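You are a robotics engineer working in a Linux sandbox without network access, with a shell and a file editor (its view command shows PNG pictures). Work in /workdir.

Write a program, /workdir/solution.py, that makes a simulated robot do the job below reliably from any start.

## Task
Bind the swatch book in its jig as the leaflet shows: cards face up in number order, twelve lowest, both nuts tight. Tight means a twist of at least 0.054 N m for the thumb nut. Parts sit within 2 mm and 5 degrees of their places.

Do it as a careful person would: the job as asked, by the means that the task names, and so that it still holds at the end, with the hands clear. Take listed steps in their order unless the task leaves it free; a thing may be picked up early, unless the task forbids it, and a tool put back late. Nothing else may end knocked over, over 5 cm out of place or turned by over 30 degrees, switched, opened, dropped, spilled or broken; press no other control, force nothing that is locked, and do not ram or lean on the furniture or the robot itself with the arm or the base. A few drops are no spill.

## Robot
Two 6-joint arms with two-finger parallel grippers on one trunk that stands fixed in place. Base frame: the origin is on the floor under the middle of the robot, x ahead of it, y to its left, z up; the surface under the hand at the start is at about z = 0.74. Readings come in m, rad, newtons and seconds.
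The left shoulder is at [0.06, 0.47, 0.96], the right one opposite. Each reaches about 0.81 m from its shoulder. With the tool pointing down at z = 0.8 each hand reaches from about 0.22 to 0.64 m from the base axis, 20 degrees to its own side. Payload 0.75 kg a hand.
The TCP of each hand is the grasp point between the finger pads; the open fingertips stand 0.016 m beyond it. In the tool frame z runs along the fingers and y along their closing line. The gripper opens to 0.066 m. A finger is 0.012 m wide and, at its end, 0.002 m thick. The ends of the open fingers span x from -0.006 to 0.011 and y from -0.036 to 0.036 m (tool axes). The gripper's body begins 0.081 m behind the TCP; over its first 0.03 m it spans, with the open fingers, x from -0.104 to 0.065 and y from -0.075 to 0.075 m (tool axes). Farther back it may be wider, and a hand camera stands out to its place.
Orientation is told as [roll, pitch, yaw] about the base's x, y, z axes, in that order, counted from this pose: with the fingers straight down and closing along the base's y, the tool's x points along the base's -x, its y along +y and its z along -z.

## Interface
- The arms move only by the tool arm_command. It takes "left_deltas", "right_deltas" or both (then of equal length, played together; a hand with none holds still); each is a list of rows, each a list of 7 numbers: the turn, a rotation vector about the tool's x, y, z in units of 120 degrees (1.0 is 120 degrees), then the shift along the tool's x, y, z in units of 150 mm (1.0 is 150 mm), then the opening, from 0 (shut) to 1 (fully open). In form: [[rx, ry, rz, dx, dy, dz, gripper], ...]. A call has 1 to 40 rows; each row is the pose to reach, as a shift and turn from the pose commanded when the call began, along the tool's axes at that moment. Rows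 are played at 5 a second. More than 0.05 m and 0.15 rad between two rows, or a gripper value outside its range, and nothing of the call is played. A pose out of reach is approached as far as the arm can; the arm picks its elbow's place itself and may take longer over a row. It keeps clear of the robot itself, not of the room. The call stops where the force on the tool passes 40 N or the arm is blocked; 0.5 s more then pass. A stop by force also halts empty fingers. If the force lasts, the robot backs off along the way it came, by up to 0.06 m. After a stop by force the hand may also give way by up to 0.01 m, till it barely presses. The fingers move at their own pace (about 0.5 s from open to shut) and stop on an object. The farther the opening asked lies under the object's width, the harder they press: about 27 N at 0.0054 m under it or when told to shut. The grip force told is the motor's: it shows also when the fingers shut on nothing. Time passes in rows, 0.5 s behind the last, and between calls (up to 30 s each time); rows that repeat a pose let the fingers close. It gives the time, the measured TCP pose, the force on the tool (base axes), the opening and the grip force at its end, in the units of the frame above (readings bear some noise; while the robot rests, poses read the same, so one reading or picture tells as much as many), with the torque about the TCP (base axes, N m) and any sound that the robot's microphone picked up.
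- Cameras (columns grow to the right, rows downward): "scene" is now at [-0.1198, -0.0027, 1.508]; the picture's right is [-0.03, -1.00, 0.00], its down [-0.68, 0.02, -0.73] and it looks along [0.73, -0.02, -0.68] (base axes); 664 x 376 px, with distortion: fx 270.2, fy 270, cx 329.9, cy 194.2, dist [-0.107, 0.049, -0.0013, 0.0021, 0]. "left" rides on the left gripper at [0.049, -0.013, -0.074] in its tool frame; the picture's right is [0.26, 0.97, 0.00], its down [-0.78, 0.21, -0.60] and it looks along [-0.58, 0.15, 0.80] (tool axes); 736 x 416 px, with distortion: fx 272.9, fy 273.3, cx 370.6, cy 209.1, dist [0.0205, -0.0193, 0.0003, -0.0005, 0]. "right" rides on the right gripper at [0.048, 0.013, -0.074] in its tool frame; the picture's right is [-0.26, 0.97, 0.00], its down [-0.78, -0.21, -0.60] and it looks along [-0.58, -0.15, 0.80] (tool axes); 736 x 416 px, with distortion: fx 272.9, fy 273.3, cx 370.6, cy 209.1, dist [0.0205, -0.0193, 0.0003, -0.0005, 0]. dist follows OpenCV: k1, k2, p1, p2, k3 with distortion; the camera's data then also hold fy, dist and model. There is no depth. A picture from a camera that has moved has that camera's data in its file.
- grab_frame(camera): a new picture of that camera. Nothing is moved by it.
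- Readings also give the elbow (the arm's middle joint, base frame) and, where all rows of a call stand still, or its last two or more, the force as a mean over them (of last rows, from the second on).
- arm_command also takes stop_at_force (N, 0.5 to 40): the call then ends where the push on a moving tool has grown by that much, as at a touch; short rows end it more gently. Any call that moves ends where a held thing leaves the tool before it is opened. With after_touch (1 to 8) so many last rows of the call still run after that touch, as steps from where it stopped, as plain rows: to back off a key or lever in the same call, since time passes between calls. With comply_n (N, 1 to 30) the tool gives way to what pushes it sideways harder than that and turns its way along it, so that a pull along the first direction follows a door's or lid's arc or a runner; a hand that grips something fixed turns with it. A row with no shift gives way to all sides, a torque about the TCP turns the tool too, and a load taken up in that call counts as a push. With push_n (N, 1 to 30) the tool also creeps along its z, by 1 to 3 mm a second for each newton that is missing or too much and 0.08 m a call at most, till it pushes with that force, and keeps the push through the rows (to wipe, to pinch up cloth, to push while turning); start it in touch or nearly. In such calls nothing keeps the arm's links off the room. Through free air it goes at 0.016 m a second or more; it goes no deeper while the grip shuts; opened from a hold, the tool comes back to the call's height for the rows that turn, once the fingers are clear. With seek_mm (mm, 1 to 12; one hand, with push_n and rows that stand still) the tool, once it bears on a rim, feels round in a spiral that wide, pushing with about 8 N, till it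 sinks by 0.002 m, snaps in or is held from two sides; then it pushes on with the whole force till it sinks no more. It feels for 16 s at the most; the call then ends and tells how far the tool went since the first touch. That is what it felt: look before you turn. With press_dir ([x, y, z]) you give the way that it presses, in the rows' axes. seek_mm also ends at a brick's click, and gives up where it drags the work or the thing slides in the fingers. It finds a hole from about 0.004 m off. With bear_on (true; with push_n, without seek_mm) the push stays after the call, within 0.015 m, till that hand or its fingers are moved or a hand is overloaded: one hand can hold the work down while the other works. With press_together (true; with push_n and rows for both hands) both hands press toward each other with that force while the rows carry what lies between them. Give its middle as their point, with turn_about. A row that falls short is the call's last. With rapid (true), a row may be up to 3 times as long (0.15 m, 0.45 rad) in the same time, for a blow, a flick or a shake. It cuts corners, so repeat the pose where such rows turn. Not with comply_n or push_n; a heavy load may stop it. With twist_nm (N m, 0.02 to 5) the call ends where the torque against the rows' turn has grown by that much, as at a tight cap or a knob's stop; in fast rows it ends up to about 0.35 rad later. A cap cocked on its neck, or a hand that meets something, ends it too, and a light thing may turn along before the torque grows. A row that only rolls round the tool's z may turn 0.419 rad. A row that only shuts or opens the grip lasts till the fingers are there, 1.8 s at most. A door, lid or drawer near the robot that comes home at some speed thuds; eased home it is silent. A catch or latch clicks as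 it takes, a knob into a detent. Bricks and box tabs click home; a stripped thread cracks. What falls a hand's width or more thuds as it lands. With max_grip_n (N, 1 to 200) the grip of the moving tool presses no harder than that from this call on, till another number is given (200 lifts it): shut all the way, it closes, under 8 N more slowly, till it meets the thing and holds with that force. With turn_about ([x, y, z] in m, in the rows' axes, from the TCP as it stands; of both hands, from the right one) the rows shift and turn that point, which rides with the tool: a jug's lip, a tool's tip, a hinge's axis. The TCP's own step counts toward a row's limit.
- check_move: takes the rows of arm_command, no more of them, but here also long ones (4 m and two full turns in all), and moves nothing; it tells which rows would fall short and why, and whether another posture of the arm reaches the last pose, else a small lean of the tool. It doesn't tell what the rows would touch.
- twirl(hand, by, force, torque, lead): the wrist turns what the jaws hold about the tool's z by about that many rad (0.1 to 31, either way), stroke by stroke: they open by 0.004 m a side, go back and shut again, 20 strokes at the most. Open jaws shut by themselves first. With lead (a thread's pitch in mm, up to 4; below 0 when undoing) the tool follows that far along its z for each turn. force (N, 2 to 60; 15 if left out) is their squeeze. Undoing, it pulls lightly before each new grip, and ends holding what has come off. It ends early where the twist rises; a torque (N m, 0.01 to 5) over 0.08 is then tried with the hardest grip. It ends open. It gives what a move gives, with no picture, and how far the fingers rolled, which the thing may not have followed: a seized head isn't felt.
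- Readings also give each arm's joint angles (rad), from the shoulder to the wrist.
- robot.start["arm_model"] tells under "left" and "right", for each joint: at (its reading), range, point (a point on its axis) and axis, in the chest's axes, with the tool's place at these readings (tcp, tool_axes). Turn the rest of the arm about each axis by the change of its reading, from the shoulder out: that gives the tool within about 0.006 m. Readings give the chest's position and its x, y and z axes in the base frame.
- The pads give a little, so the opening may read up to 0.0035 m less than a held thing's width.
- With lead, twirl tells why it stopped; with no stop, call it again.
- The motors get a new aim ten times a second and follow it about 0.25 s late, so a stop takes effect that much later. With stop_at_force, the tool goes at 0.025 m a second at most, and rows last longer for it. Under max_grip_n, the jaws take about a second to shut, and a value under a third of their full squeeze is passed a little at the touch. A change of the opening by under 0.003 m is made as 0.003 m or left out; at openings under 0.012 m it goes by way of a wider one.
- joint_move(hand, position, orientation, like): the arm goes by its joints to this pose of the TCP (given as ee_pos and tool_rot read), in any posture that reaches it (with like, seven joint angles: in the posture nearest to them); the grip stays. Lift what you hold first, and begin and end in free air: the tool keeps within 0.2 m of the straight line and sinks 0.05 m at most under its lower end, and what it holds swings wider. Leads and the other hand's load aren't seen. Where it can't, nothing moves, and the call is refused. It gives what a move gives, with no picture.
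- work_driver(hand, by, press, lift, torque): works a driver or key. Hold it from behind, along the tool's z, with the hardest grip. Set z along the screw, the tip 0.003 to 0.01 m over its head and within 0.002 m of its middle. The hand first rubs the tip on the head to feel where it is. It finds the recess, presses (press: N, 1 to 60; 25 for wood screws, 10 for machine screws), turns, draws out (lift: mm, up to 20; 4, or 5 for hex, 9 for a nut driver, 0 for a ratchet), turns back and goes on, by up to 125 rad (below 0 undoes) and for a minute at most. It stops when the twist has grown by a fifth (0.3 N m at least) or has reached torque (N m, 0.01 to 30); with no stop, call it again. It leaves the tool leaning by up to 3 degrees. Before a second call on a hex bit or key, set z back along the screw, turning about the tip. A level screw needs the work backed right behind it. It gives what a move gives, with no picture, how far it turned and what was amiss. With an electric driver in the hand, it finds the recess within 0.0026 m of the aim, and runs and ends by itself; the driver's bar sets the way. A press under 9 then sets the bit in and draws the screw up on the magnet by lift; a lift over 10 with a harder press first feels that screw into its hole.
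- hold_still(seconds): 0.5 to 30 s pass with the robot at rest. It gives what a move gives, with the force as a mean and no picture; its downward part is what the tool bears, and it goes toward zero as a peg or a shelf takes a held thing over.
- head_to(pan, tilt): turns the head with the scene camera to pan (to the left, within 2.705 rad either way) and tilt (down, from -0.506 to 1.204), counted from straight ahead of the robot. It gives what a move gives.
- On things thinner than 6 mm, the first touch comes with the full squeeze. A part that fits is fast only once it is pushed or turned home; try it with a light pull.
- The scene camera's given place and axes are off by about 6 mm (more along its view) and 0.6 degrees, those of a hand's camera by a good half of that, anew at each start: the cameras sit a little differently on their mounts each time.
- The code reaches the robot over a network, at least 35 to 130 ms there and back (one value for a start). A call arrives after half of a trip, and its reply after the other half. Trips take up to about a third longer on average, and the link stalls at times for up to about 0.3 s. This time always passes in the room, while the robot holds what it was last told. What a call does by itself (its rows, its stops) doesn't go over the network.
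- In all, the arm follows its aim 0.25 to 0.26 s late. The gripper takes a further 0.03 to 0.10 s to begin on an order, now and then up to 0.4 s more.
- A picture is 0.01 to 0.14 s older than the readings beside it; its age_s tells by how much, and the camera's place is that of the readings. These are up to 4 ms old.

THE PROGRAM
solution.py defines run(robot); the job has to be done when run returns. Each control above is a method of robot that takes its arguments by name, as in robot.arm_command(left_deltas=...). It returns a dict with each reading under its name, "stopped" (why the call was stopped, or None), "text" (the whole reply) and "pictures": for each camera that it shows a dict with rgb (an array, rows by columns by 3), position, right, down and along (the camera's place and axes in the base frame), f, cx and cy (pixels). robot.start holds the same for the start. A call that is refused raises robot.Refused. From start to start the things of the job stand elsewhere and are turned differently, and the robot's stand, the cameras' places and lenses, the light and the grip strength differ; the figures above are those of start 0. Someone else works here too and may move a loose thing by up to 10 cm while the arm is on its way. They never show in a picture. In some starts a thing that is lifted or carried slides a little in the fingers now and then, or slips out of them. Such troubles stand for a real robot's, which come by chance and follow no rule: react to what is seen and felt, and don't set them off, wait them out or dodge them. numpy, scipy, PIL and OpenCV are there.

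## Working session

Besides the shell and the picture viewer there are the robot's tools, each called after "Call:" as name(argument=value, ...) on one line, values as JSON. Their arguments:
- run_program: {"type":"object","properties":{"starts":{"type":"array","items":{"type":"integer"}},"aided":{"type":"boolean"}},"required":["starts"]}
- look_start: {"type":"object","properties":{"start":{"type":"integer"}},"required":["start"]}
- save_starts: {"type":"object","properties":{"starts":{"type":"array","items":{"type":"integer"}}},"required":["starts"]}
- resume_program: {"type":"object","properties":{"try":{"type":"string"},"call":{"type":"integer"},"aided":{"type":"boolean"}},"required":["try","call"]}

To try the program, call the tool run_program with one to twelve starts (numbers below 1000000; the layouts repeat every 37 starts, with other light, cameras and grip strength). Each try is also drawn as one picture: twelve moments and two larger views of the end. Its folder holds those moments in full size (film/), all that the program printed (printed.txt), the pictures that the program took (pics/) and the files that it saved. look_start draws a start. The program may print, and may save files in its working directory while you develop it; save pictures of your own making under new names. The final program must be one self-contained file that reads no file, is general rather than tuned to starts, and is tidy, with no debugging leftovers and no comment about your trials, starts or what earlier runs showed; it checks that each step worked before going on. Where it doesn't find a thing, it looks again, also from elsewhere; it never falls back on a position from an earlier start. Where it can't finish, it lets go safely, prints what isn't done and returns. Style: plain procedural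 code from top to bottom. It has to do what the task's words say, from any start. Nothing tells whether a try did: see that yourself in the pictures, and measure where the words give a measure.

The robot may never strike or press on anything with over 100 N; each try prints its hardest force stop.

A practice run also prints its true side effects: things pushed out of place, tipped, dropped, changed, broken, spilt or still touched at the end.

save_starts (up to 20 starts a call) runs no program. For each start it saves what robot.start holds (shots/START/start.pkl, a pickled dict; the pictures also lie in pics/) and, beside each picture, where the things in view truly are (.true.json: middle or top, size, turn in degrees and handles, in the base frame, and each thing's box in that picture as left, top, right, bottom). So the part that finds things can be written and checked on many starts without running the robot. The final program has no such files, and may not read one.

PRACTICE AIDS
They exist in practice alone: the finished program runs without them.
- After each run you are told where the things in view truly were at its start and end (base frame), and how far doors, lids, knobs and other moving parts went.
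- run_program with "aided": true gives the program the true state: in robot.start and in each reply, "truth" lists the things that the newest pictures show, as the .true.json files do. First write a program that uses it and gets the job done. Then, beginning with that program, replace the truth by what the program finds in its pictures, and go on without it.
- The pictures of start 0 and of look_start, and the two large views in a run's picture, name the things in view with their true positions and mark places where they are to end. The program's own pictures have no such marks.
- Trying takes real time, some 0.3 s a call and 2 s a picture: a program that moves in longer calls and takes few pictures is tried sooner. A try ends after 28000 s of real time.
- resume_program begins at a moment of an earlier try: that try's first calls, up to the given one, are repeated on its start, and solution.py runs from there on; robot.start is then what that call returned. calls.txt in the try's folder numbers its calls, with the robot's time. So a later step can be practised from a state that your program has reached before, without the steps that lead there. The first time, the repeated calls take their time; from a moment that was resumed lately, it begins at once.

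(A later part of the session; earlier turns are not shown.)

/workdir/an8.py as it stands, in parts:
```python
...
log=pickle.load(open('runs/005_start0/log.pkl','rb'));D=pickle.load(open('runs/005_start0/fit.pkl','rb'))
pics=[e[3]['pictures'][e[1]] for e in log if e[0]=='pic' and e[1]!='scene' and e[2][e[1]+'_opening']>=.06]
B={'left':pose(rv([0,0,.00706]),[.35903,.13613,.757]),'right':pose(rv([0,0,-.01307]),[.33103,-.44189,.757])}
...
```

View /workdir/pics/m.png

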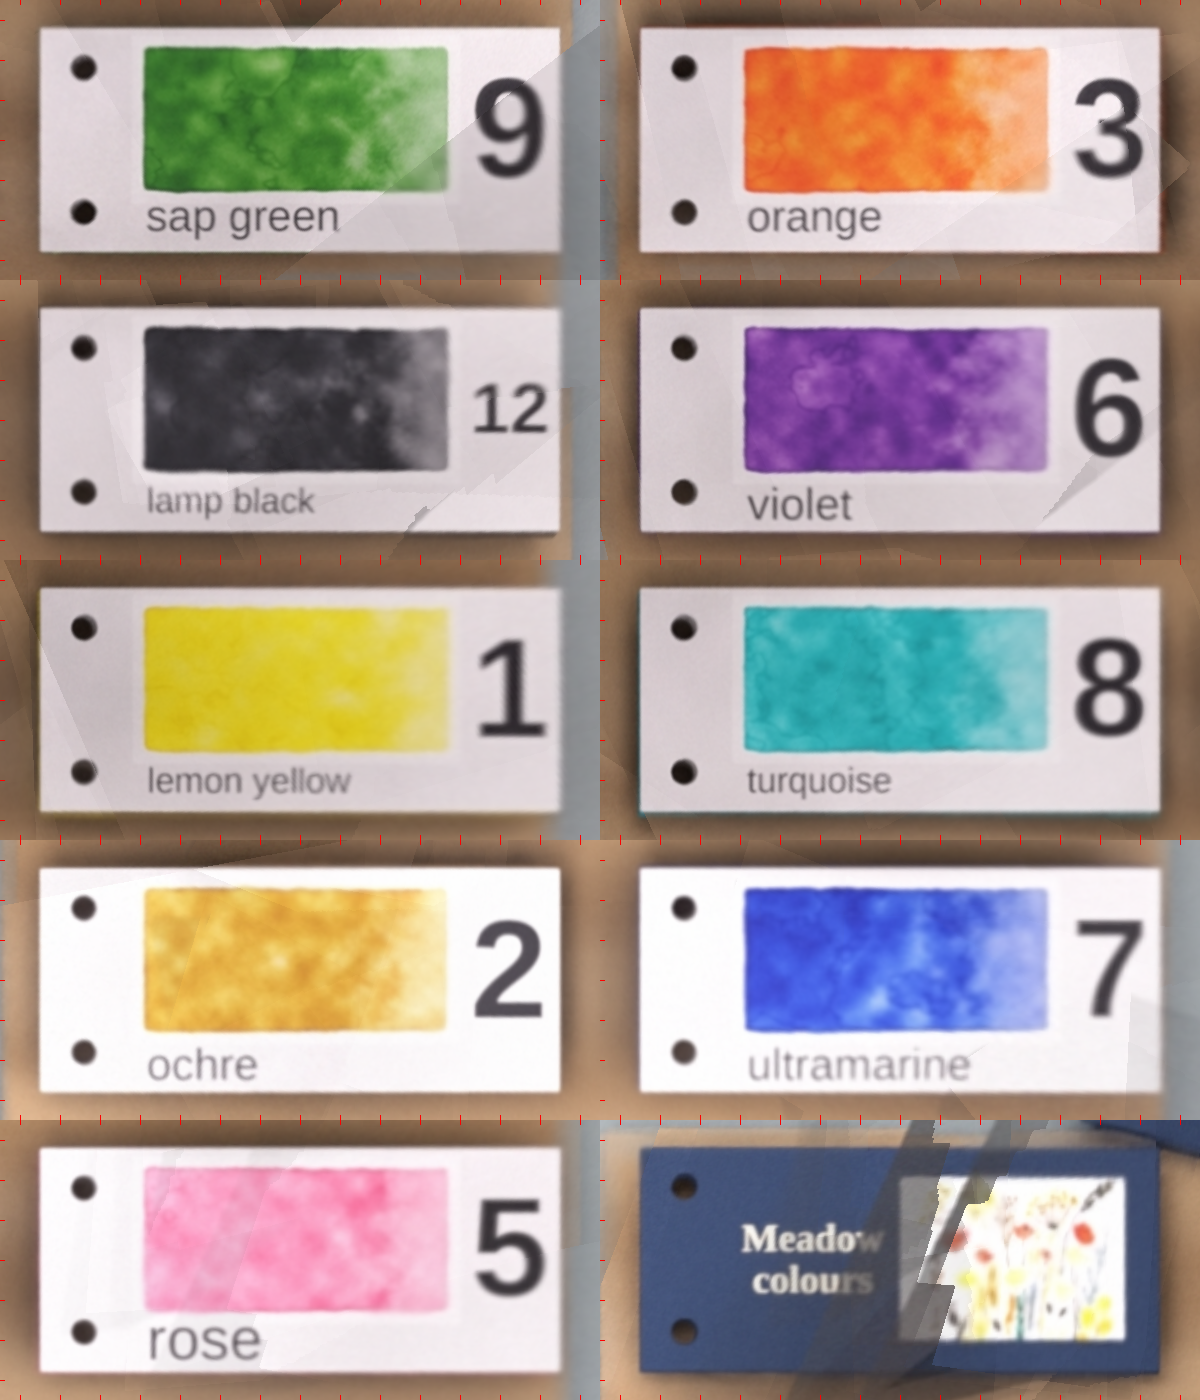

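```bash
cd /workdir
mkdir -p src; cat > src/a_head.py <<'E'
"""Bind the swatch book in its jig: back cover, cards 12 to 1, front cover, spine bar, two thumb nuts.

Lengths are in metres and poses are 4 x 4 matrices in the base frame.  A flat part's frame lies in the
middle of its upper face, with x toward the spine and z up.
"""
import itertools
from types import SimpleNamespace as Record

import cv2
import numpy as np
from scipy.optimize import least_squares, linear_sum_assignment
from scipy.spatial.transform import Rotation

MM = 0.001
DEG = np.pi / 180
UP = np.array([0.0, 0.0, 1.0])
TABLE = 0.74


class Trouble(Exception):
    """A step cannot be finished."""


# ---------------------------------------------------------------- geometry

inv = np.linalg.inv
norm = np.linalg.norm


def turn(vector):
    return cv2.Rodrigues(np.asarray(vector, float))[0]


def turn_vector(R):
    return Rotation.from_matrix(R).as_rotvec()


def pose(place=(0, 0, 0), R=np.eye(3)):
    T = np.eye(4)
    T[:3, :3], T[:3, 3] = R, place
    return T


def level_pose(x, y, z, yaw):
    return pose((x, y, z), turn(UP * yaw))


def shifted(T, x=0.0, y=0.0, z=0.0):
    """T moved along the base's axes."""
    return pose(T[:3, 3] + (x, y, z), T[:3, :3])


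def nudged(T, step):
    """T moved by step[:3] and turned about its own origin by step[3:], both in the base's axes."""
    return pose(T[:3, 3] + step[:3], turn(step[3:6]) @ T[:3, :3])


def difference(A, B):
    """The step that nudges B into A."""
    return np.r_[A[:3, 3] - B[:3, 3], turn_vector(A[:3, :3] @ B[:3, :3].T)]


def apply(T, points):
    return np.asarray(points, float) @ T[:3, :3].T + T[:3, 3]


def unit(v):
    return v / np.maximum(norm(v, axis=-1, keepdims=True), 1e-12)


def wrap(angle):
    return (angle + np.pi) % (2 * np.pi) - np.pi


def yaw_of(T):
    return np.arctan2(T[1, 0], T[0, 0])


def tilt_of(T):
    return np.arccos(np.clip(abs(T[2, 2]), 0, 1))


def turn_onto(a, b):
    """The shortest turn that takes direction a to direction b, as a vector."""
    axis = np.cross(a, b)
    return unit(axis) * np.arctan2(norm(axis), a @ b)


E
cat > src/b_arm.py <<'E'
# ---------------------------------------------------------------- the arms

JOINTS = [0, 1, 3, 4, 5, 6]                     # the third of the seven readings is no joint
FINGERS_DOWN = np.diag([1.0, -1.0, -1.0])       # tool axes at yaw 0
WRIST = 0.2                                     # from the wrist's centre to the TCP
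REACH = 0.592                                   # from the shoulder to the wrist's centre, elbow still bent
FULL_OPENING = 0.066
TIP = np.array([3.5, 0.0, 15.5]) * MM           # middle between the fingertips, tool frame


def read_pose(reply, side):
    R = Rotation.from_euler("xyz", reply[side + "_tool_rot"]).as_matrix() @ np.diag([-1.0, 1.0, -1.0])
    return pose(reply[side + "_ee_pos"], R)


def camera_pose(picture):
    axes = np.stack([picture["right"], picture["down"], picture["along"]], 1)
    return pose(picture["position"], Rotation.from_matrix(axes).as_matrix())


def make_arm(robot, side):
    start = robot.start
    model, chest = start["arm_model"][side], np.array(start["chest position"])
    arm = Record(robot=robot, side=side, home=np.array(model["at"])[JOINTS],
                 limits=np.array(model["range"])[JOINTS], points=np.array(model["point"])[JOINTS] + chest,
                 axes=unit(np.array(model["axis"])[JOINTS]),
                 tool=pose(model["tcp"] + chest, Rotation.from_matrix(np.array(model["tool_axes"]).T).as_matrix()),
                 aim=read_pose(start, side), grip=FULL_OPENING, held=None, in_hand=None)
    arm.shoulder = arm.points[1]
    arm.nominal_mount = inv(arm.aim) @ camera_pose(start["pictures"][side])
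    set_errors(arm, np.zeros(18))
    # A joint rests at its aim minus bias, and short of that by slack; both are learnt on the way.
    arm.bias, arm.slack = np.zeros(6), np.array([0.25, 0.65, 0.6, 0.2, 0.2, 0.3]) * DEG
    take_reading(arm, start)
    return arm


def set_errors(arm, errors):
    """Take on 18 corrections: of the arm's footing, of its joints' zeros and of its camera's mount."""
    arm.footing = nudged(pose(arm.shoulder), errors[:6]) @ pose(-arm.shoulder)
    arm.zeros = errors[6:12]
    arm.mount = nudged(arm.nominal_mount, errors[12:])


def forward(arm, q):
    """The tool's pose at joint angles q, and the Jacobian there."""
    T, axes, points = np.eye(4), np.empty((6, 3)), np.empty((6, 3))
    for k in range(6):
        axes[k], points[k] = T[:3, :3] @ arm.axes[k], T[:3, :3] @ arm.points[k] + T[:3, 3]
        R = turn(arm.axes[k] * (q[k] - arm.home[k]))
        T = T @ pose(arm.points[k] - R @ arm.points[k], R)
    T = T @ arm.tool
    return T, np.vstack([np.cross(axes, T[:3, 3] - points).T, axes.T])


def inverse(arm, T, q):
    """The joint angles near q that give pose T, or come closest to it."""
    for _ in range(25):
        now, J = forward(arm, q)
        miss = difference(T, now)
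        if np.abs(miss).max() < 1e-6:
            break
        step = np.linalg.solve(J.T @ J + 1e-6 * np.eye(6), J.T @ miss)
        q = np.clip(q + step / max(1.0, np.abs(step).max() / 0.4), *arm.limits.T + [[0.05], [-0.05]])
    return q


def true_pose(arm, q):
    return arm.footing @ forward(arm, q + arm.zeros)[0]


def joints_for(arm, T, q):
    return inverse(arm, inv(arm.footing) @ T, q + arm.zeros) - arm.zeros


def take_reading(arm, reply):
    arm.q = inverse(arm, read_pose(reply, arm.side), np.array(reply[arm.side + "_joint angles"])[JOINTS])
    arm.T = true_pose(arm, arm.q)
    arm.opening = reply[arm.side + "_opening"]
    arm.reply = reply


def wrist_centre(T):
    return T[:3, 3] - WRIST * T[:3, 2]


def stretch(arm, T):
    return norm(wrist_centre(T) - arm.shoulder)


def hand_pose(tips, yaw, lean=(0, 0, 0)):
    """The pose with the fingertips at a point, the camera on the side of yaw, then leant by a turn vector."""
    R = turn(lean) @ turn(UP * yaw) @ FINGERS_DOWN
    return pose(np.asarray(tips) - R @ TIP, R)


def roll_and_lean(arm, T):
    """A hand pose as the wrist's roll away from its middle position, and the lean."""
    lean = turn_onto(-UP, T[:3, 2])
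    inward = arm.shoulder - wrist_centre(T)
    return wrap(yaw_of(turn(-lean) @ T[:3, :3]) - np.arctan2(inward[1], inward[0])), lean


def leant_into_reach(arm, T, pivot, limit=REACH - 0.02):
    """T leant away from the shoulder, about a point, as far as it takes to reach it."""
    axis = unit(np.cross(pivot - arm.shoulder, UP))
    for angle in np.arange(0, 56, 2) * DEG:
        leant = pose(pivot, turn(axis * angle)) @ pose(-pivot) @ T
        if stretch(arm, leant) <= limit:
            break
    return leant


def way_between(arm, A, B, step):
    """Poses on a straight way from A to B.  The hand rolls the way round that its wrist allows."""
    (roll_a, lean_a), (roll_b, lean_b) = roll_and_lean(arm, A), roll_and_lean(arm, B)
    yaw_a, yaw_b = (yaw_of(turn(-lean) @ T[:3, :3]) for lean, T in ((lean_a, A), (lean_b, B)))
    swing = roll_b - roll_a + wrap(yaw_b - yaw_a - roll_b + roll_a)
    tips_a, tips_b = apply(A, TIP), apply(B, TIP)
    count = int(max(norm(tips_b - tips_a) / step, np.hypot(swing, norm(lean_b - lean_a)) / 0.09)) + 1
    return [hand_pose(tips_a + t * (tips_b - tips_a), yaw_a + t * swing, lean_a + t * (lean_b - lean_a))
            for t in np.arange(1, count + 1) / count]


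def play(arm, aims, **options):
    """Command the aims in turn, put rows between those that are too far apart, and tell if all were played."""
    path = [arm.aim]
    for aim in aims:
        last, step = path[-1], difference(aim, path[-1])
        count = int(max(norm(step[:3]) / 0.045, norm(step[3:]) / 0.14)) + 1
        path += [nudged(last, step * k / count) for k in range(1, count + 1)]
    for first in range(1, len(path), 40):
        part = path[first:first + 40]
        steps = [inv(arm.aim) @ aim for aim in part]
        rows = [[*map(float, np.r_[turn_vector(S[:3, :3]) / (120 * DEG), S[:3, 3] / 0.15]), arm.grip / FULL_OPENING]
                for S in steps]
        reply = arm.robot.arm_command(**{arm.side + "_deltas": rows}, **options)
        take_reading(arm, reply)
        if reply["stopped"]:
            arm.aim = forward(arm, arm.q + arm.bias)[0]
            return False
        arm.aim = part[-1]
    return True


def move(arm, *goals, step=0.03, **options):
    """Go through the goals, leading each joint by what friction holds it back.  Tells if the move ran through."""
    aims, T, q, way = [], arm.T, arm.q, np.zeros(6)
    for goal in goals:
        for waypoint in way_between(arm, T, goal, step):
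            last, q = q, joints_for(arm, waypoint, q)
            way = np.tanh((q - last) / (0.06 * DEG))
            aims.append(forward(arm, q + arm.bias + arm.slack * way)[0])
        T = goal
    before = arm.q
    done = play(arm, aims, **options)
    if done and not options:
        lag = np.clip(q - arm.q, -0.5 * DEG, 0.5 * DEG) * (np.abs(arm.q - before) > 0.2 * DEG)
        arm.bias += 0.35 * lag
        arm.slack = np.clip(arm.slack + 0.15 * lag * way, 0.05 * DEG, 1.1 * DEG)
    return done


def off_by(arm, goal, point=TIP):
    """How far a point of the hand is from where the goal has it, with a share for the angle."""
    return norm(apply(goal, point) - apply(arm.T, point)) + 0.03 * norm(difference(goal, arm.T)[3:])


def settle(arm, goal, tolerance=1.2 * MM, point=TIP, tries=6):
    """Correct the hand's pose until the readings have it at the goal."""
    for _ in range(tries):
        if off_by(arm, goal, point) < tolerance:
            return True
        move(arm, goal)
    return off_by(arm, goal, point) < tolerance


def set_grip(arm, opening, force=None):
    arm.grip = float(np.clip(opening, 0, FULL_OPENING))
    play(arm, [arm.aim], **({"max_grip_n": force} if force else {}))


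def park(arm):
    """Draw the hand up and out of the way of the other arm and of the scene camera."""
    rest = hand_pose((0.28, arm.shoulder[1], 1.0), np.pi)
    if norm(rest[:3, 3] - arm.T[:3, 3]) > 0.03:
        move(arm, shifted(arm.T, z=max(0.0, 0.89 - arm.T[2, 3])), rest)


E
cat > src/c_vision.py <<'E'
# ---------------------------------------------------------------- pictures

# One finger in the tool frame, y counted from its inner face: three straight edges and the corners of its hull.
FINGER_EDGES = np.array([[[8.9, 3.5, 13.1], [14.3, 14.2, -12.8]], [[0.0, -0.1, 15.4], [6.0, -0.1, 15.4]],
                         [[-17.4, 4.3, -30.0], [-2.9, 0.3, 10.5]]]) * MM
FINGER_HULLS = [np.array([[8.3, 2.3, 16], [8.3, 0, 16], [-1, 0, 16], [22, 31, -53], [-27, 0, -62], [22, 0, -53]]) * MM,
                np.array([[25, 0, -47], [29, 0, -54], [25, 34, -47], [29, 34, -54], [0, 40, -75], [-27, 0, -62],
                          [5, 0, -80]]) * MM]


def make_view(picture, T):
    rgb = picture["rgb"].astype(np.float32)
    return Record(lens=picture, T=T, rgb=rgb, free=np.ones(rgb.shape[:2], np.uint8), channels={})


def hand_view(arm):
    """A picture from the hand's camera, with the fingers masked out."""
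    view = make_view(arm.robot.grab_frame(camera=arm.side)["pictures"][arm.side], arm.T @ arm.mount)
    view.arm, view.q, view.tool, view.opening = arm, arm.q, arm.T, arm.opening
    for hull, side in itertools.product(FINGER_HULLS, (1, -1)):
        mask_out(view, apply(arm.T, (hull + (0, arm.opening / 2, 0)) * (1, side, 1)), 4)
    return view


def scene_view(robot):
    picture = robot.grab_frame(camera="scene")["pictures"]["scene"]
    return make_view(picture, camera_pose(picture))


def project(view, points):
    """Pixels of points in the base frame."""
    p = (points - view.T[:3, 3]) @ view.T[:3, :3]
    x, y = (p[..., k] / np.maximum(p[..., 2], 1e-3) for k in (0, 1))
    lens = view.lens
    k1, k2, p1, p2, k3 = lens["dist"]
    r = np.minimum(x * x + y * y, 3.0)
    radial = 1 + r * (k1 + r * (k2 + r * k3))
    xc, yc = np.clip(x, -2, 2), np.clip(y, -2, 2)
    u = lens["cx"] + lens["f"] * (x * radial + 2 * p1 * xc * yc + p2 * (r + 2 * xc * xc))
    v = lens["cy"] + lens["fy"] * (y * radial + 2 * p2 * xc * yc + p1 * (r + 2 * yc * yc))
    return np.clip(np.stack([u, v], -1), -2e4, 2e4)


def sample(image, pixels):
    """Values of an image at a two-dimensional array of pixels; zero outside it."""
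    return cv2.remap(image, pixels.astype(np.float32), None, cv2.INTER_LINEAR)


def mask_out(view, corners, margin):
    """Mark the convex body with these corners as hiding what is behind it."""
    points = np.concatenate([a + np.linspace(0, 1, 8)[:, None] * (b - a) for a, b in itertools.combinations(corners, 2)])
    points = points[(points - view.T[:3, 3]) @ view.T[:3, 2] > 5 * MM]
    hull = cv2.convexHull(project(view, points).round().astype(np.int32))
    cv2.fillConvexPoly(view.free, hull, 0)
    cv2.polylines(view.free, [hull], True, 0, 2 * margin)


def channel(view, name):
    """The picture as one number a pixel, in which a material stands out as high."""
    if name not in view.channels:
        r, g, b = cv2.split(cv2.GaussianBlur(view.rgb, (0, 0), 0.7))
        view.channels[name] = {"white": lambda: np.minimum(np.minimum(r, g), b) / 255,
                               "dark": lambda: 1 - np.maximum(np.maximum(r, g), b) / 255,
                               "navy": lambda: (b - r) / (b + r + 30),
                               "wood": lambda: (r - b) / (b + r + 30),
                               "brass": lambda: (g - b) / (g + b + 30)}[name]()
    return view.channels[name]


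# ---------------------------------------------------------------- finding a shape in a picture

def find_pattern(view, shape, centre, span, yaws, grid):
    """Match a shape's pattern in the picture as seen from above, on the level of a centre and within span of it.

    Gives the best places as (score, pose), the best first.
    """
    half = int(shape.radius / grid) + 1
    xs, ys = (centre[k] + grid * np.arange(-int(span[k] / grid) - half, int(span[k] / grid) + half + 1) for k in (0, 1))
    pixels = project(view, np.stack(np.broadcast_arrays(xs[:, None], ys[None], centre[2]), -1))
    seen = (sample(view.free.astype(np.float32), pixels) > 0.99).astype(np.float32)
    image = sample(channel(view, shape.channel), pixels) * seen
    u, v = np.mgrid[-half:half + 1, -half:half + 1] * grid
    scores = []
    for yaw in yaws:
        value, weight = shape.pattern(u * np.cos(yaw) + v * np.sin(yaw), v * np.cos(yaw) - u * np.sin(yaw))
        n, a, aa, b, bb, ab = (cv2.matchTemplate(i, (weight * k).astype(np.float32), cv2.TM_CCORR) for i, k in (
            (seen, 1), (image, 1), (image * image, 1), (seen, value), (seen, value * value), (image, value)))
        n = np.maximum(n, 1.0)
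        spread = (aa - a * a / n + n * shape.noise ** 2) * (bb - b * b / n + n * 0.003)
        scores.append((ab - a * b / n) / np.sqrt(np.maximum(spread, 1e-9)) * np.minimum(1, n / weight.sum() / 0.5))
    best, which = np.max(scores, 0), np.argmax(scores, 0)
    size = 2 * int(shape.apart / grid) + 1
    peaks = np.argwhere((best == cv2.dilate(best, np.ones((size, size)))) & (best > 0.3))
    found = [(best[i, j], level_pose(xs[i + half], ys[j + half], centre[2], yaws[which[i, j]])) for i, j in peaks]
    return sorted(found, key=lambda item: -item[0])


def line_edge(a, b, spacing=3 * MM):
    """Points and directions along an edge.  Seen from the camera, the higher values lie to an edge's left."""
    a, b = np.asarray(a, float), np.asarray(b, float)
    count = max(2, int(norm(b - a) / spacing))
    return np.hstack([a + (np.arange(count)[:, None] + 0.5) / count * (b - a), np.tile(unit(b - a), (count, 1))])


def ring_edge(centre, radius, count, axis=UP):
    u = unit(np.cross(axis, (0.3, 0.9, 0.1)))
    angle = np.linspace(0, 2 * np.pi, count, endpoint=False)[:, None]
    out = u * np.cos(angle) + np.cross(axis, u) * np.sin(angle)
    return np.hstack([centre + radius * out, np.cross(axis, out)])


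def box_edges(x0, x1, y0, y1, z=0.0, eye=None, depth=0.0, spacing=3 * MM):
    """The rim of a rectangle; with an eye, the outline of the box of that depth under it."""
    corners = np.array([[x1, y0, z], [x1, y1, z], [x0, y1, z], [x0, y0, z]])
    edges = []
    for a, b in zip(corners, np.roll(corners, -1, 0)):
        near = eye is not None and np.cross(b - a, UP) @ (eye - a) > 0
        edges.append(line_edge(a - UP * depth * near, b - UP * depth * near, spacing))
    return np.vstack(edges)


def flipped(edges):
    return edges * (1, 1, 1, -1, -1, -1)


def measure_edges(view, shape, T, radius):
    """Look for the shape's edges within a radius of where pose T has them.

    Gives, for the edge points in sight, their places in the shape, their pixels as found, their normals and strengths.
    """
    edges = shape.edges(apply(inv(T), view.T[:3, 3]))
    at = project(view, apply(T, edges[:, :3]))
    along = unit(project(view, apply(T, edges[:, :3] + 0.1 * MM * edges[:, 3:])) - at)
    normal = np.stack([along[:, 1], -along[:, 0]], 1)
    offsets = np.arange(-radius - 1, radius + 1.01, 0.5)
    pixels = at[:, None] + normal[:, None] * offsets[:, None]
    free = sample(view.free.astype(np.float32), pixels) > 0.99
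    profile = sample(channel(view, shape.edge_channel), pixels)
    slope = (profile[:, 2:] - profile[:, :-2]) * (free[:, 2:] & free[:, :-2])
    nearness = 1 - 0.5 * (offsets[2:-2] / radius) ** 2
    crest = (slope[:, 1:-1] >= slope[:, :-2]) & (slope[:, 1:-1] >= slope[:, 2:])
    k = (slope[:, 1:-1] * crest * nearness).argmax(1) + 1
    low, peak, high = (slope[np.arange(len(k)), k + d] for d in (-1, 0, 1))
    offset = offsets[k + 1] + np.clip(0.25 * (low - high) / np.minimum(low - 2 * peak + high, -1e-6), -0.5, 0.5)
    middle = len(offsets) // 2
    seen = free[:, middle - 3:middle + 4].all(1)
    return edges[seen, :3], (at + normal * offset[:, None])[seen], normal[seen], peak[seen], len(edges)


def fit_edges(views, shape, guess, doubt, radii=(8, 5, 3, 2)):
    """The pose that lays the shape's edges on those in the views.  doubt is the guess's standard error, six numbers.

    The result also tells what share of the edges is in sight, what share of those was found, and the fit's information.
    """
    T, bloom = guess, 0.0                       # bloom: by how many pixels bright areas spread
    prior = np.diag(np.r_[doubt, 0.4] ** -2.0)
    for radius in radii:
        found = [measure_edges(view, shape, T, radius) for view in views]
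        strength = np.concatenate([f[3] for f in found])
        if len(strength) < 6:
            return Record(T=guess, seen=0.0, support=0.0, information=prior[:6, :6])

        def misses(T):
            return np.concatenate([((project(view, apply(T, points)) - pixels) * normals).sum(1)
                                   for view, (points, pixels, normals, _, _) in zip(views, found)])

        for scale in (radius / 2, radius / 3, radius / 4):
            miss = misses(T)
            J = np.column_stack([(misses(nudged(T, step)) - miss) / 1e-5 for step in 1e-5 * np.eye(6)] + [np.ones(len(miss))])
            miss += bloom
            weight = np.clip(strength / shape.contrast, 0, 1) ** 2 / (1 + (miss / scale) ** 2) ** 2 / (2 * scale) ** 2
            information = J.T @ (J * weight[:, None])
            step = -np.linalg.solve(information + prior, J.T @ (weight * miss) + prior @ np.r_[difference(T, guess), bloom])
            T, bloom = nudged(T, step), bloom + step[6]
    good = (np.abs(misses(T) + bloom) < 1.0) & (strength > shape.contrast / 2)
    information = information[:6, :6] - np.outer(information[6, :6], information[6, :6]) / (information + prior)[6, 6]
    return Record(T=T, seen=len(good) / found[0][4], support=good.mean(), information=information)


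E
cat > src/d_shapes.py <<'E'
# ---------------------------------------------------------------- the things of the job

LENGTH, WIDTH, THICK = 130 * MM, 56 * MM, 3 * MM                # of cards and covers
HOLES = np.array([[54, 18, 0], [54, -18, 0]]) * MM
HOLE_RADIUS = 3.25 * MM
SWATCH = np.array([-37, 39, -23.2, 12.8]) * MM                  # x from, x to, y from, y to
COVER_PICTURE = np.array([-56.5, 0, -20.4, 20.4]) * MM
PLATE = np.array([-LENGTH, LENGTH, -WIDTH, WIDTH]) / 2
ON_RAILS = TABLE + 17 * MM                                      # height of a card's face on its board


def inside(x, y, box, margin=0.0):
    return (x > box[0] - margin) & (x < box[1] + margin) & (y > box[2] - margin) & (y < box[3] + margin)


def hole_edges():
    return np.vstack([ring_edge(hole, HOLE_RADIUS, 16) for hole in HOLES])


def card_pattern(x, y):
    ink = inside(x, y, SWATCH) * np.interp(x, SWATCH[:2] * (1, -0.4), (0.3, 0.7))
    ink += 0.25 * inside(x, y, np.array([-61, -44, -14, 9]) * MM)
    return 0.4 + 0.6 * inside(x, y, PLATE) - ink, inside(x, y, PLATE, 7 * MM) * 1.0


def card_edges(eye):
    return np.vstack([box_edges(*PLATE), flipped(hole_edges()), flipped(box_edges(*SWATCH, spacing=5 * MM))])


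def finger_shape(opening):
    edges = np.vstack([line_edge(a, b, 2 * MM) for a, b in FINGER_EDGES + (0, opening / 2, 0)])
    both = np.vstack([edges, flipped(edges) * (1, -1, 1, 1, -1, 1)])
    return Record(edges=lambda eye: both, edge_channel="dark", contrast=0.04)


CARD = Record(pattern=card_pattern, channel="white", noise=0.04, radius=80 * MM, apart=40 * MM,
              edges=card_edges, edge_channel="white", contrast=0.04)


E
cat > build.sh <<'E'
cd /workdir; cat src/[a-z]_*.py | sed -e :a -e '/^\n*$/{$d;N;ba' -e '}' > book.py
E
sh build.sh; cat > t1.py <<'E'
from book import *
import pickle,json,time
np.set_printoptions(precision=2,suppress=True,linewidth=200)
class Rb: pass
m,Xs=pickle.load(open('fing.pkl','rb'))
log=pickle.load(open('runs/004_start0/log.pkl','rb'));P=[r for r in log if 'right' in r.get('pictures',{})]
r=Rb();r.start=pickle.load(open('shots/0/start.pkl','rb'));arm=make_arm(r,'right');arm.mount=Xs[0]
ims=[]
for k,o in((1,.066),(5,.033),(6,0)):
    r.grab_frame=lambda camera:P[k];arm.opening=o
    v=hand_view(arm);im=(255*(v.rgb/255)**.5).astype(np.uint8);c,_=cv2.findContours(v.free,cv2.RETR_LIST,cv2.CHAIN_APPROX_NONE);cv2.drawContours(im,c,-1,(255,0,0));ims.append(im)
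r.start=pickle.load(open('shots/0/start.pkl','rb'));arm=make_arm(r,'left');arm.mount=Xs[1];r.grab_frame=lambda camera:r.start
v=hand_view(arm);im=(255*(v.rgb/255)**.5).astype(np.uint8);c,_=cv2.findContours(v.free,cv2.RETR_LIST,cv2.CHAIN_APPROX_NONE);cv2.drawContours(im,c,-1,(255,0,0));ims.append(im)
cv2.imwrite('pics/m.png',np.vstack([np.hstack(ims[:2]),np.hstack(ims[2:])])[...,::-1])
E=[]
for s in range(37):
  for i,side in enumerate(('right','left')):
    r.start=pickle.load(open(f'shots/{s}/start.pkl','rb'));arm=make_arm(r,side)
    v=make_view(r.start['pictures'][side],arm.nominal_mount)
    f=fit_edges([v],finger_shape(.066),np.eye(4),[.004]*3+[.004]*3,(24,14,8,4,2,2))
    X=inv(f.T)@arm.nominal_mount
    E.append(np.r_[(apply(X@inv(Xs[2*s+i]),TIP)-TIP)*1e3,f.support])
E=np.array(E);print(E.mean(0),E.std(0),E.min(0),E.max(0))
E
python3 t1.py
```

```text
[-0.45 -0.09 -0.51  0.08] [3.15 2.96 3.42 0.04] [-7.21 -5.74 -9.02  0.01] [7.72 6.11 9.22 0.18]
```

View /workdir/pics/m.png

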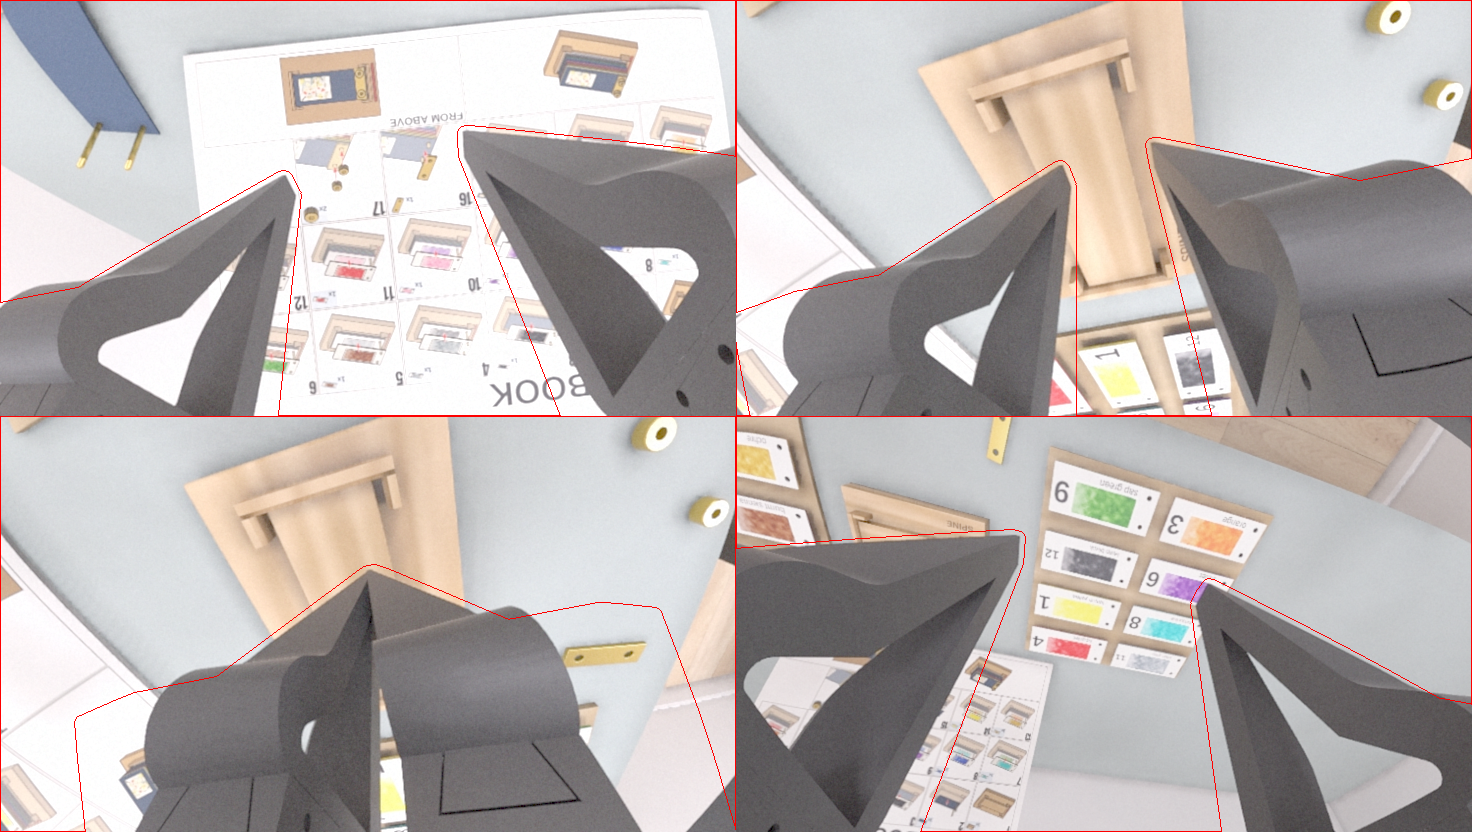

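```bash
cd /workdir; ls; cat build.sh; wc -l src/*
```

```text
__pycache__
an1.py
an2.py
an3.py
an4.py
an5.py
an6.py
an7.py
an8.py
book.py
build.sh
fing.pkl
fing.py
mont.py
pics
reach.py
runs
shots
solution.py
src
start0
t1.py
tab.py
vis.py
cd /workdir; cat src/[a-z]_*.py | sed -e :a -e '/^\n*$/{$d;N;ba' -e '}' > book.py
   88 src/a_head.py
  189 src/b_arm.py
  179 src/c_vision.py
   39 src/d_shapes.py
  495 total
```

```bash
cd /workdir; cat src/a_head.py src/b_arm.py
```

```text
"""Bind the swatch book in its jig: back cover, cards 12 to 1, front cover, spine bar, two thumb nuts.

Lengths are in metres and poses are 4 x 4 matrices in the base frame.  A flat part's frame lies in the
middle of its upper face, with x toward the spine and z up.
"""
import itertools
from types import SimpleNamespace as Record

import cv2
import numpy as np
from scipy.optimize import least_squares, linear_sum_assignment
from scipy.spatial.transform import Rotation

MM = 0.001
DEG = np.pi / 180
UP = np.array([0.0, 0.0, 1.0])
TABLE = 0.74


class Trouble(Exception):
    """A step cannot be finished."""


# ---------------------------------------------------------------- geometry

inv = np.linalg.inv
norm = np.linalg.norm


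def turn(vector):
    return cv2.Rodrigues(np.asarray(vector, float))[0]


def turn_vector(R):
    return Rotation.from_matrix(R).as_rotvec()


def pose(place=(0, 0, 0), R=np.eye(3)):
    T = np.eye(4)
    T[:3, :3], T[:3, 3] = R, place
    return T


def level_pose(x, y, z, yaw):
    return pose((x, y, z), turn(UP * yaw))


def shifted(T, x=0.0, y=0.0, z=0.0):
    """T moved along the base's axes."""
    return pose(T[:3, 3] + (x, y, z), T[:3, :3])


def nudged(T, step):
    """T moved by step[:3] and turned about its own origin by step[3:], both in the base's axes."""
    return pose(T[:3, 3] + step[:3], turn(step[3:6]) @ T[:3, :3])


def difference(A, B):
    """The step that nudges B into A."""
    return np.r_[A[:3, 3] - B[:3, 3], turn_vector(A[:3, :3] @ B[:3, :3].T)]


def apply(T, points):
    return np.asarray(points, float) @ T[:3, :3].T + T[:3, 3]


def unit(v):
    return v / np.maximum(norm(v, axis=-1, keepdims=True), 1e-12)


def wrap(angle):
    return (angle + np.pi) % (2 * np.pi) - np.pi


def yaw_of(T):
    return np.arctan2(T[1, 0], T[0, 0])


def tilt_of(T):
    return np.arccos(np.clip(abs(T[2, 2]), 0, 1))


def turn_onto(a, b):
    """The shortest turn that takes direction a to direction b, as a vector."""
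    axis = np.cross(a, b)
    return unit(axis) * np.arctan2(norm(axis), a @ b)


# ---------------------------------------------------------------- the arms

JOINTS = [0, 1, 3, 4, 5, 6]                     # the third of the seven readings is no joint
FINGERS_DOWN = np.diag([1.0, -1.0, -1.0])       # tool axes at yaw 0
WRIST = 0.2                                     # from the wrist's centre to the TCP
REACH = 0.592                                   # from the shoulder to the wrist's centre, elbow still bent
FULL_OPENING = 0.066
TIP = np.array([3.5, 0.0, 15.5]) * MM           # middle between the fingertips, tool frame


def read_pose(reply, side):
    R = Rotation.from_euler("xyz", reply[side + "_tool_rot"]).as_matrix() @ np.diag([-1.0, 1.0, -1.0])
    return pose(reply[side + "_ee_pos"], R)


def camera_pose(picture):
    axes = np.stack([picture["right"], picture["down"], picture["along"]], 1)
    return pose(picture["position"], Rotation.from_matrix(axes).as_matrix())


def make_arm(robot, side):
    start = robot.start
    model, chest = start["arm_model"][side], np.array(start["chest position"])
    arm = Record(robot=robot, side=side, home=np.array(model["at"])[JOINTS],
                 limits=np.array(model["range"])[JOINTS], points=np.array(model["point"])[JOINTS] + chest,
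                 axes=unit(np.array(model["axis"])[JOINTS]),
                 tool=pose(model["tcp"] + chest, Rotation.from_matrix(np.array(model["tool_axes"]).T).as_matrix()),
                 aim=read_pose(start, side), grip=FULL_OPENING, held=None, in_hand=None)
    arm.shoulder = arm.points[1]
    arm.nominal_mount = inv(arm.aim) @ camera_pose(start["pictures"][side])
    set_errors(arm, np.zeros(18))
    # A joint rests at its aim minus bias, and short of that by slack; both are learnt on the way.
    arm.bias, arm.slack = np.zeros(6), np.array([0.25, 0.65, 0.6, 0.2, 0.2, 0.3]) * DEG
    take_reading(arm, start)
    return arm


def set_errors(arm, errors):
    """Take on 18 corrections: of the arm's footing, of its joints' zeros and of its camera's mount."""
    arm.footing = nudged(pose(arm.shoulder), errors[:6]) @ pose(-arm.shoulder)
    arm.zeros = errors[6:12]
    arm.mount = nudged(arm.nominal_mount, errors[12:])


def forward(arm, q):
    """The tool's pose at joint angles q, and the Jacobian there."""
    T, axes, points = np.eye(4), np.empty((6, 3)), np.empty((6, 3))
    for k in range(6):
        axes[k], points[k] = T[:3, :3] @ arm.axes[k], T[:3, :3] @ arm.points[k] + T[:3, 3]
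        R = turn(arm.axes[k] * (q[k] - arm.home[k]))
        T = T @ pose(arm.points[k] - R @ arm.points[k], R)
    T = T @ arm.tool
    return T, np.vstack([np.cross(axes, T[:3, 3] - points).T, axes.T])


def inverse(arm, T, q):
    """The joint angles near q that give pose T, or come closest to it."""
    for _ in range(25):
        now, J = forward(arm, q)
        miss = difference(T, now)
        if np.abs(miss).max() < 1e-6:
            break
        step = np.linalg.solve(J.T @ J + 1e-6 * np.eye(6), J.T @ miss)
        q = np.clip(q + step / max(1.0, np.abs(step).max() / 0.4), *arm.limits.T + [[0.05], [-0.05]])
    return q


def true_pose(arm, q):
    return arm.footing @ forward(arm, q + arm.zeros)[0]


def joints_for(arm, T, q):
    return inverse(arm, inv(arm.footing) @ T, q + arm.zeros) - arm.zeros


def take_reading(arm, reply):
    arm.q = inverse(arm, read_pose(reply, arm.side), np.array(reply[arm.side + "_joint angles"])[JOINTS])
    arm.T = true_pose(arm, arm.q)
    arm.opening = reply[arm.side + "_opening"]
    arm.reply = reply


def wrist_centre(T):
    return T[:3, 3] - WRIST * T[:3, 2]


def stretch(arm, T):
    return norm(wrist_centre(T) - arm.shoulder)


def hand_pose(tips, yaw, lean=(0, 0, 0)):
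    """The pose with the fingertips at a point, the camera on the side of yaw, then leant by a turn vector."""
    R = turn(lean) @ turn(UP * yaw) @ FINGERS_DOWN
    return pose(np.asarray(tips) - R @ TIP, R)


def roll_and_lean(arm, T):
    """A hand pose as the wrist's roll away from its middle position, and the lean."""
    lean = turn_onto(-UP, T[:3, 2])
    inward = arm.shoulder - wrist_centre(T)
    return wrap(yaw_of(turn(-lean) @ T[:3, :3]) - np.arctan2(inward[1], inward[0])), lean


def leant_into_reach(arm, T, pivot, limit=REACH - 0.02):
    """T leant away from the shoulder, about a point, as far as it takes to reach it."""
    axis = unit(np.cross(pivot - arm.shoulder, UP))
    for angle in np.arange(0, 56, 2) * DEG:
        leant = pose(pivot, turn(axis * angle)) @ pose(-pivot) @ T
        if stretch(arm, leant) <= limit:
            break
    return leant


def way_between(arm, A, B, step):
    """Poses on a straight way from A to B.  The hand rolls the way round that its wrist allows."""
    (roll_a, lean_a), (roll_b, lean_b) = roll_and_lean(arm, A), roll_and_lean(arm, B)
    yaw_a, yaw_b = (yaw_of(turn(-lean) @ T[:3, :3]) for lean, T in ((lean_a, A), (lean_b, B)))
    swing = roll_b - roll_a + wrap(yaw_b - yaw_a - roll_b + roll_a)
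    tips_a, tips_b = apply(A, TIP), apply(B, TIP)
    count = int(max(norm(tips_b - tips_a) / step, np.hypot(swing, norm(lean_b - lean_a)) / 0.09)) + 1
    return [hand_pose(tips_a + t * (tips_b - tips_a), yaw_a + t * swing, lean_a + t * (lean_b - lean_a))
            for t in np.arange(1, count + 1) / count]


def play(arm, aims, **options):
    """Command the aims in turn, put rows between those that are too far apart, and tell if all were played."""
    path = [arm.aim]
    for aim in aims:
        last, step = path[-1], difference(aim, path[-1])
        count = int(max(norm(step[:3]) / 0.045, norm(step[3:]) / 0.14)) + 1
        path += [nudged(last, step * k / count) for k in range(1, count + 1)]
    for first in range(1, len(path), 40):
        part = path[first:first + 40]
        steps = [inv(arm.aim) @ aim for aim in part]
        rows = [[*map(float, np.r_[turn_vector(S[:3, :3]) / (120 * DEG), S[:3, 3] / 0.15]), arm.grip / FULL_OPENING]
                for S in steps]
        reply = arm.robot.arm_command(**{arm.side + "_deltas": rows}, **options)
        take_reading(arm, reply)
        if reply["stopped"]:
            arm.aim = forward(arm, arm.q + arm.bias)[0]
            return False
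        arm.aim = part[-1]
    return True


def move(arm, *goals, step=0.03, **options):
    """Go through the goals, leading each joint by what friction holds it back.  Tells if the move ran through."""
    aims, T, q, way = [], arm.T, arm.q, np.zeros(6)
    for goal in goals:
        for waypoint in way_between(arm, T, goal, step):
            last, q = q, joints_for(arm, waypoint, q)
            way = np.tanh((q - last) / (0.06 * DEG))
            aims.append(forward(arm, q + arm.bias + arm.slack * way)[0])
        T = goal
    before = arm.q
    done = play(arm, aims, **options)
    if done and not options:
        lag = np.clip(q - arm.q, -0.5 * DEG, 0.5 * DEG) * (np.abs(arm.q - before) > 0.2 * DEG)
        arm.bias += 0.35 * lag
        arm.slack = np.clip(arm.slack + 0.15 * lag * way, 0.05 * DEG, 1.1 * DEG)
    return done


def off_by(arm, goal, point=TIP):
    """How far a point of the hand is from where the goal has it, with a share for the angle."""
    return norm(apply(goal, point) - apply(arm.T, point)) + 0.03 * norm(difference(goal, arm.T)[3:])


def settle(arm, goal, tolerance=1.2 * MM, point=TIP, tries=6):
    """Correct the hand's pose until the readings have it at the goal."""
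    for _ in range(tries):
        if off_by(arm, goal, point) < tolerance:
            return True
        move(arm, goal)
    return off_by(arm, goal, point) < tolerance


def set_grip(arm, opening, force=None):
    arm.grip = float(np.clip(opening, 0, FULL_OPENING))
    play(arm, [arm.aim], **({"max_grip_n": force} if force else {}))


def park(arm):
    """Draw the hand up and out of the way of the other arm and of the scene camera."""
    rest = hand_pose((0.28, arm.shoulder[1], 1.0), np.pi)
    if norm(rest[:3, 3] - arm.T[:3, 3]) > 0.03:
        move(arm, shifted(arm.T, z=max(0.0, 0.89 - arm.T[2, 3])), rest)
```

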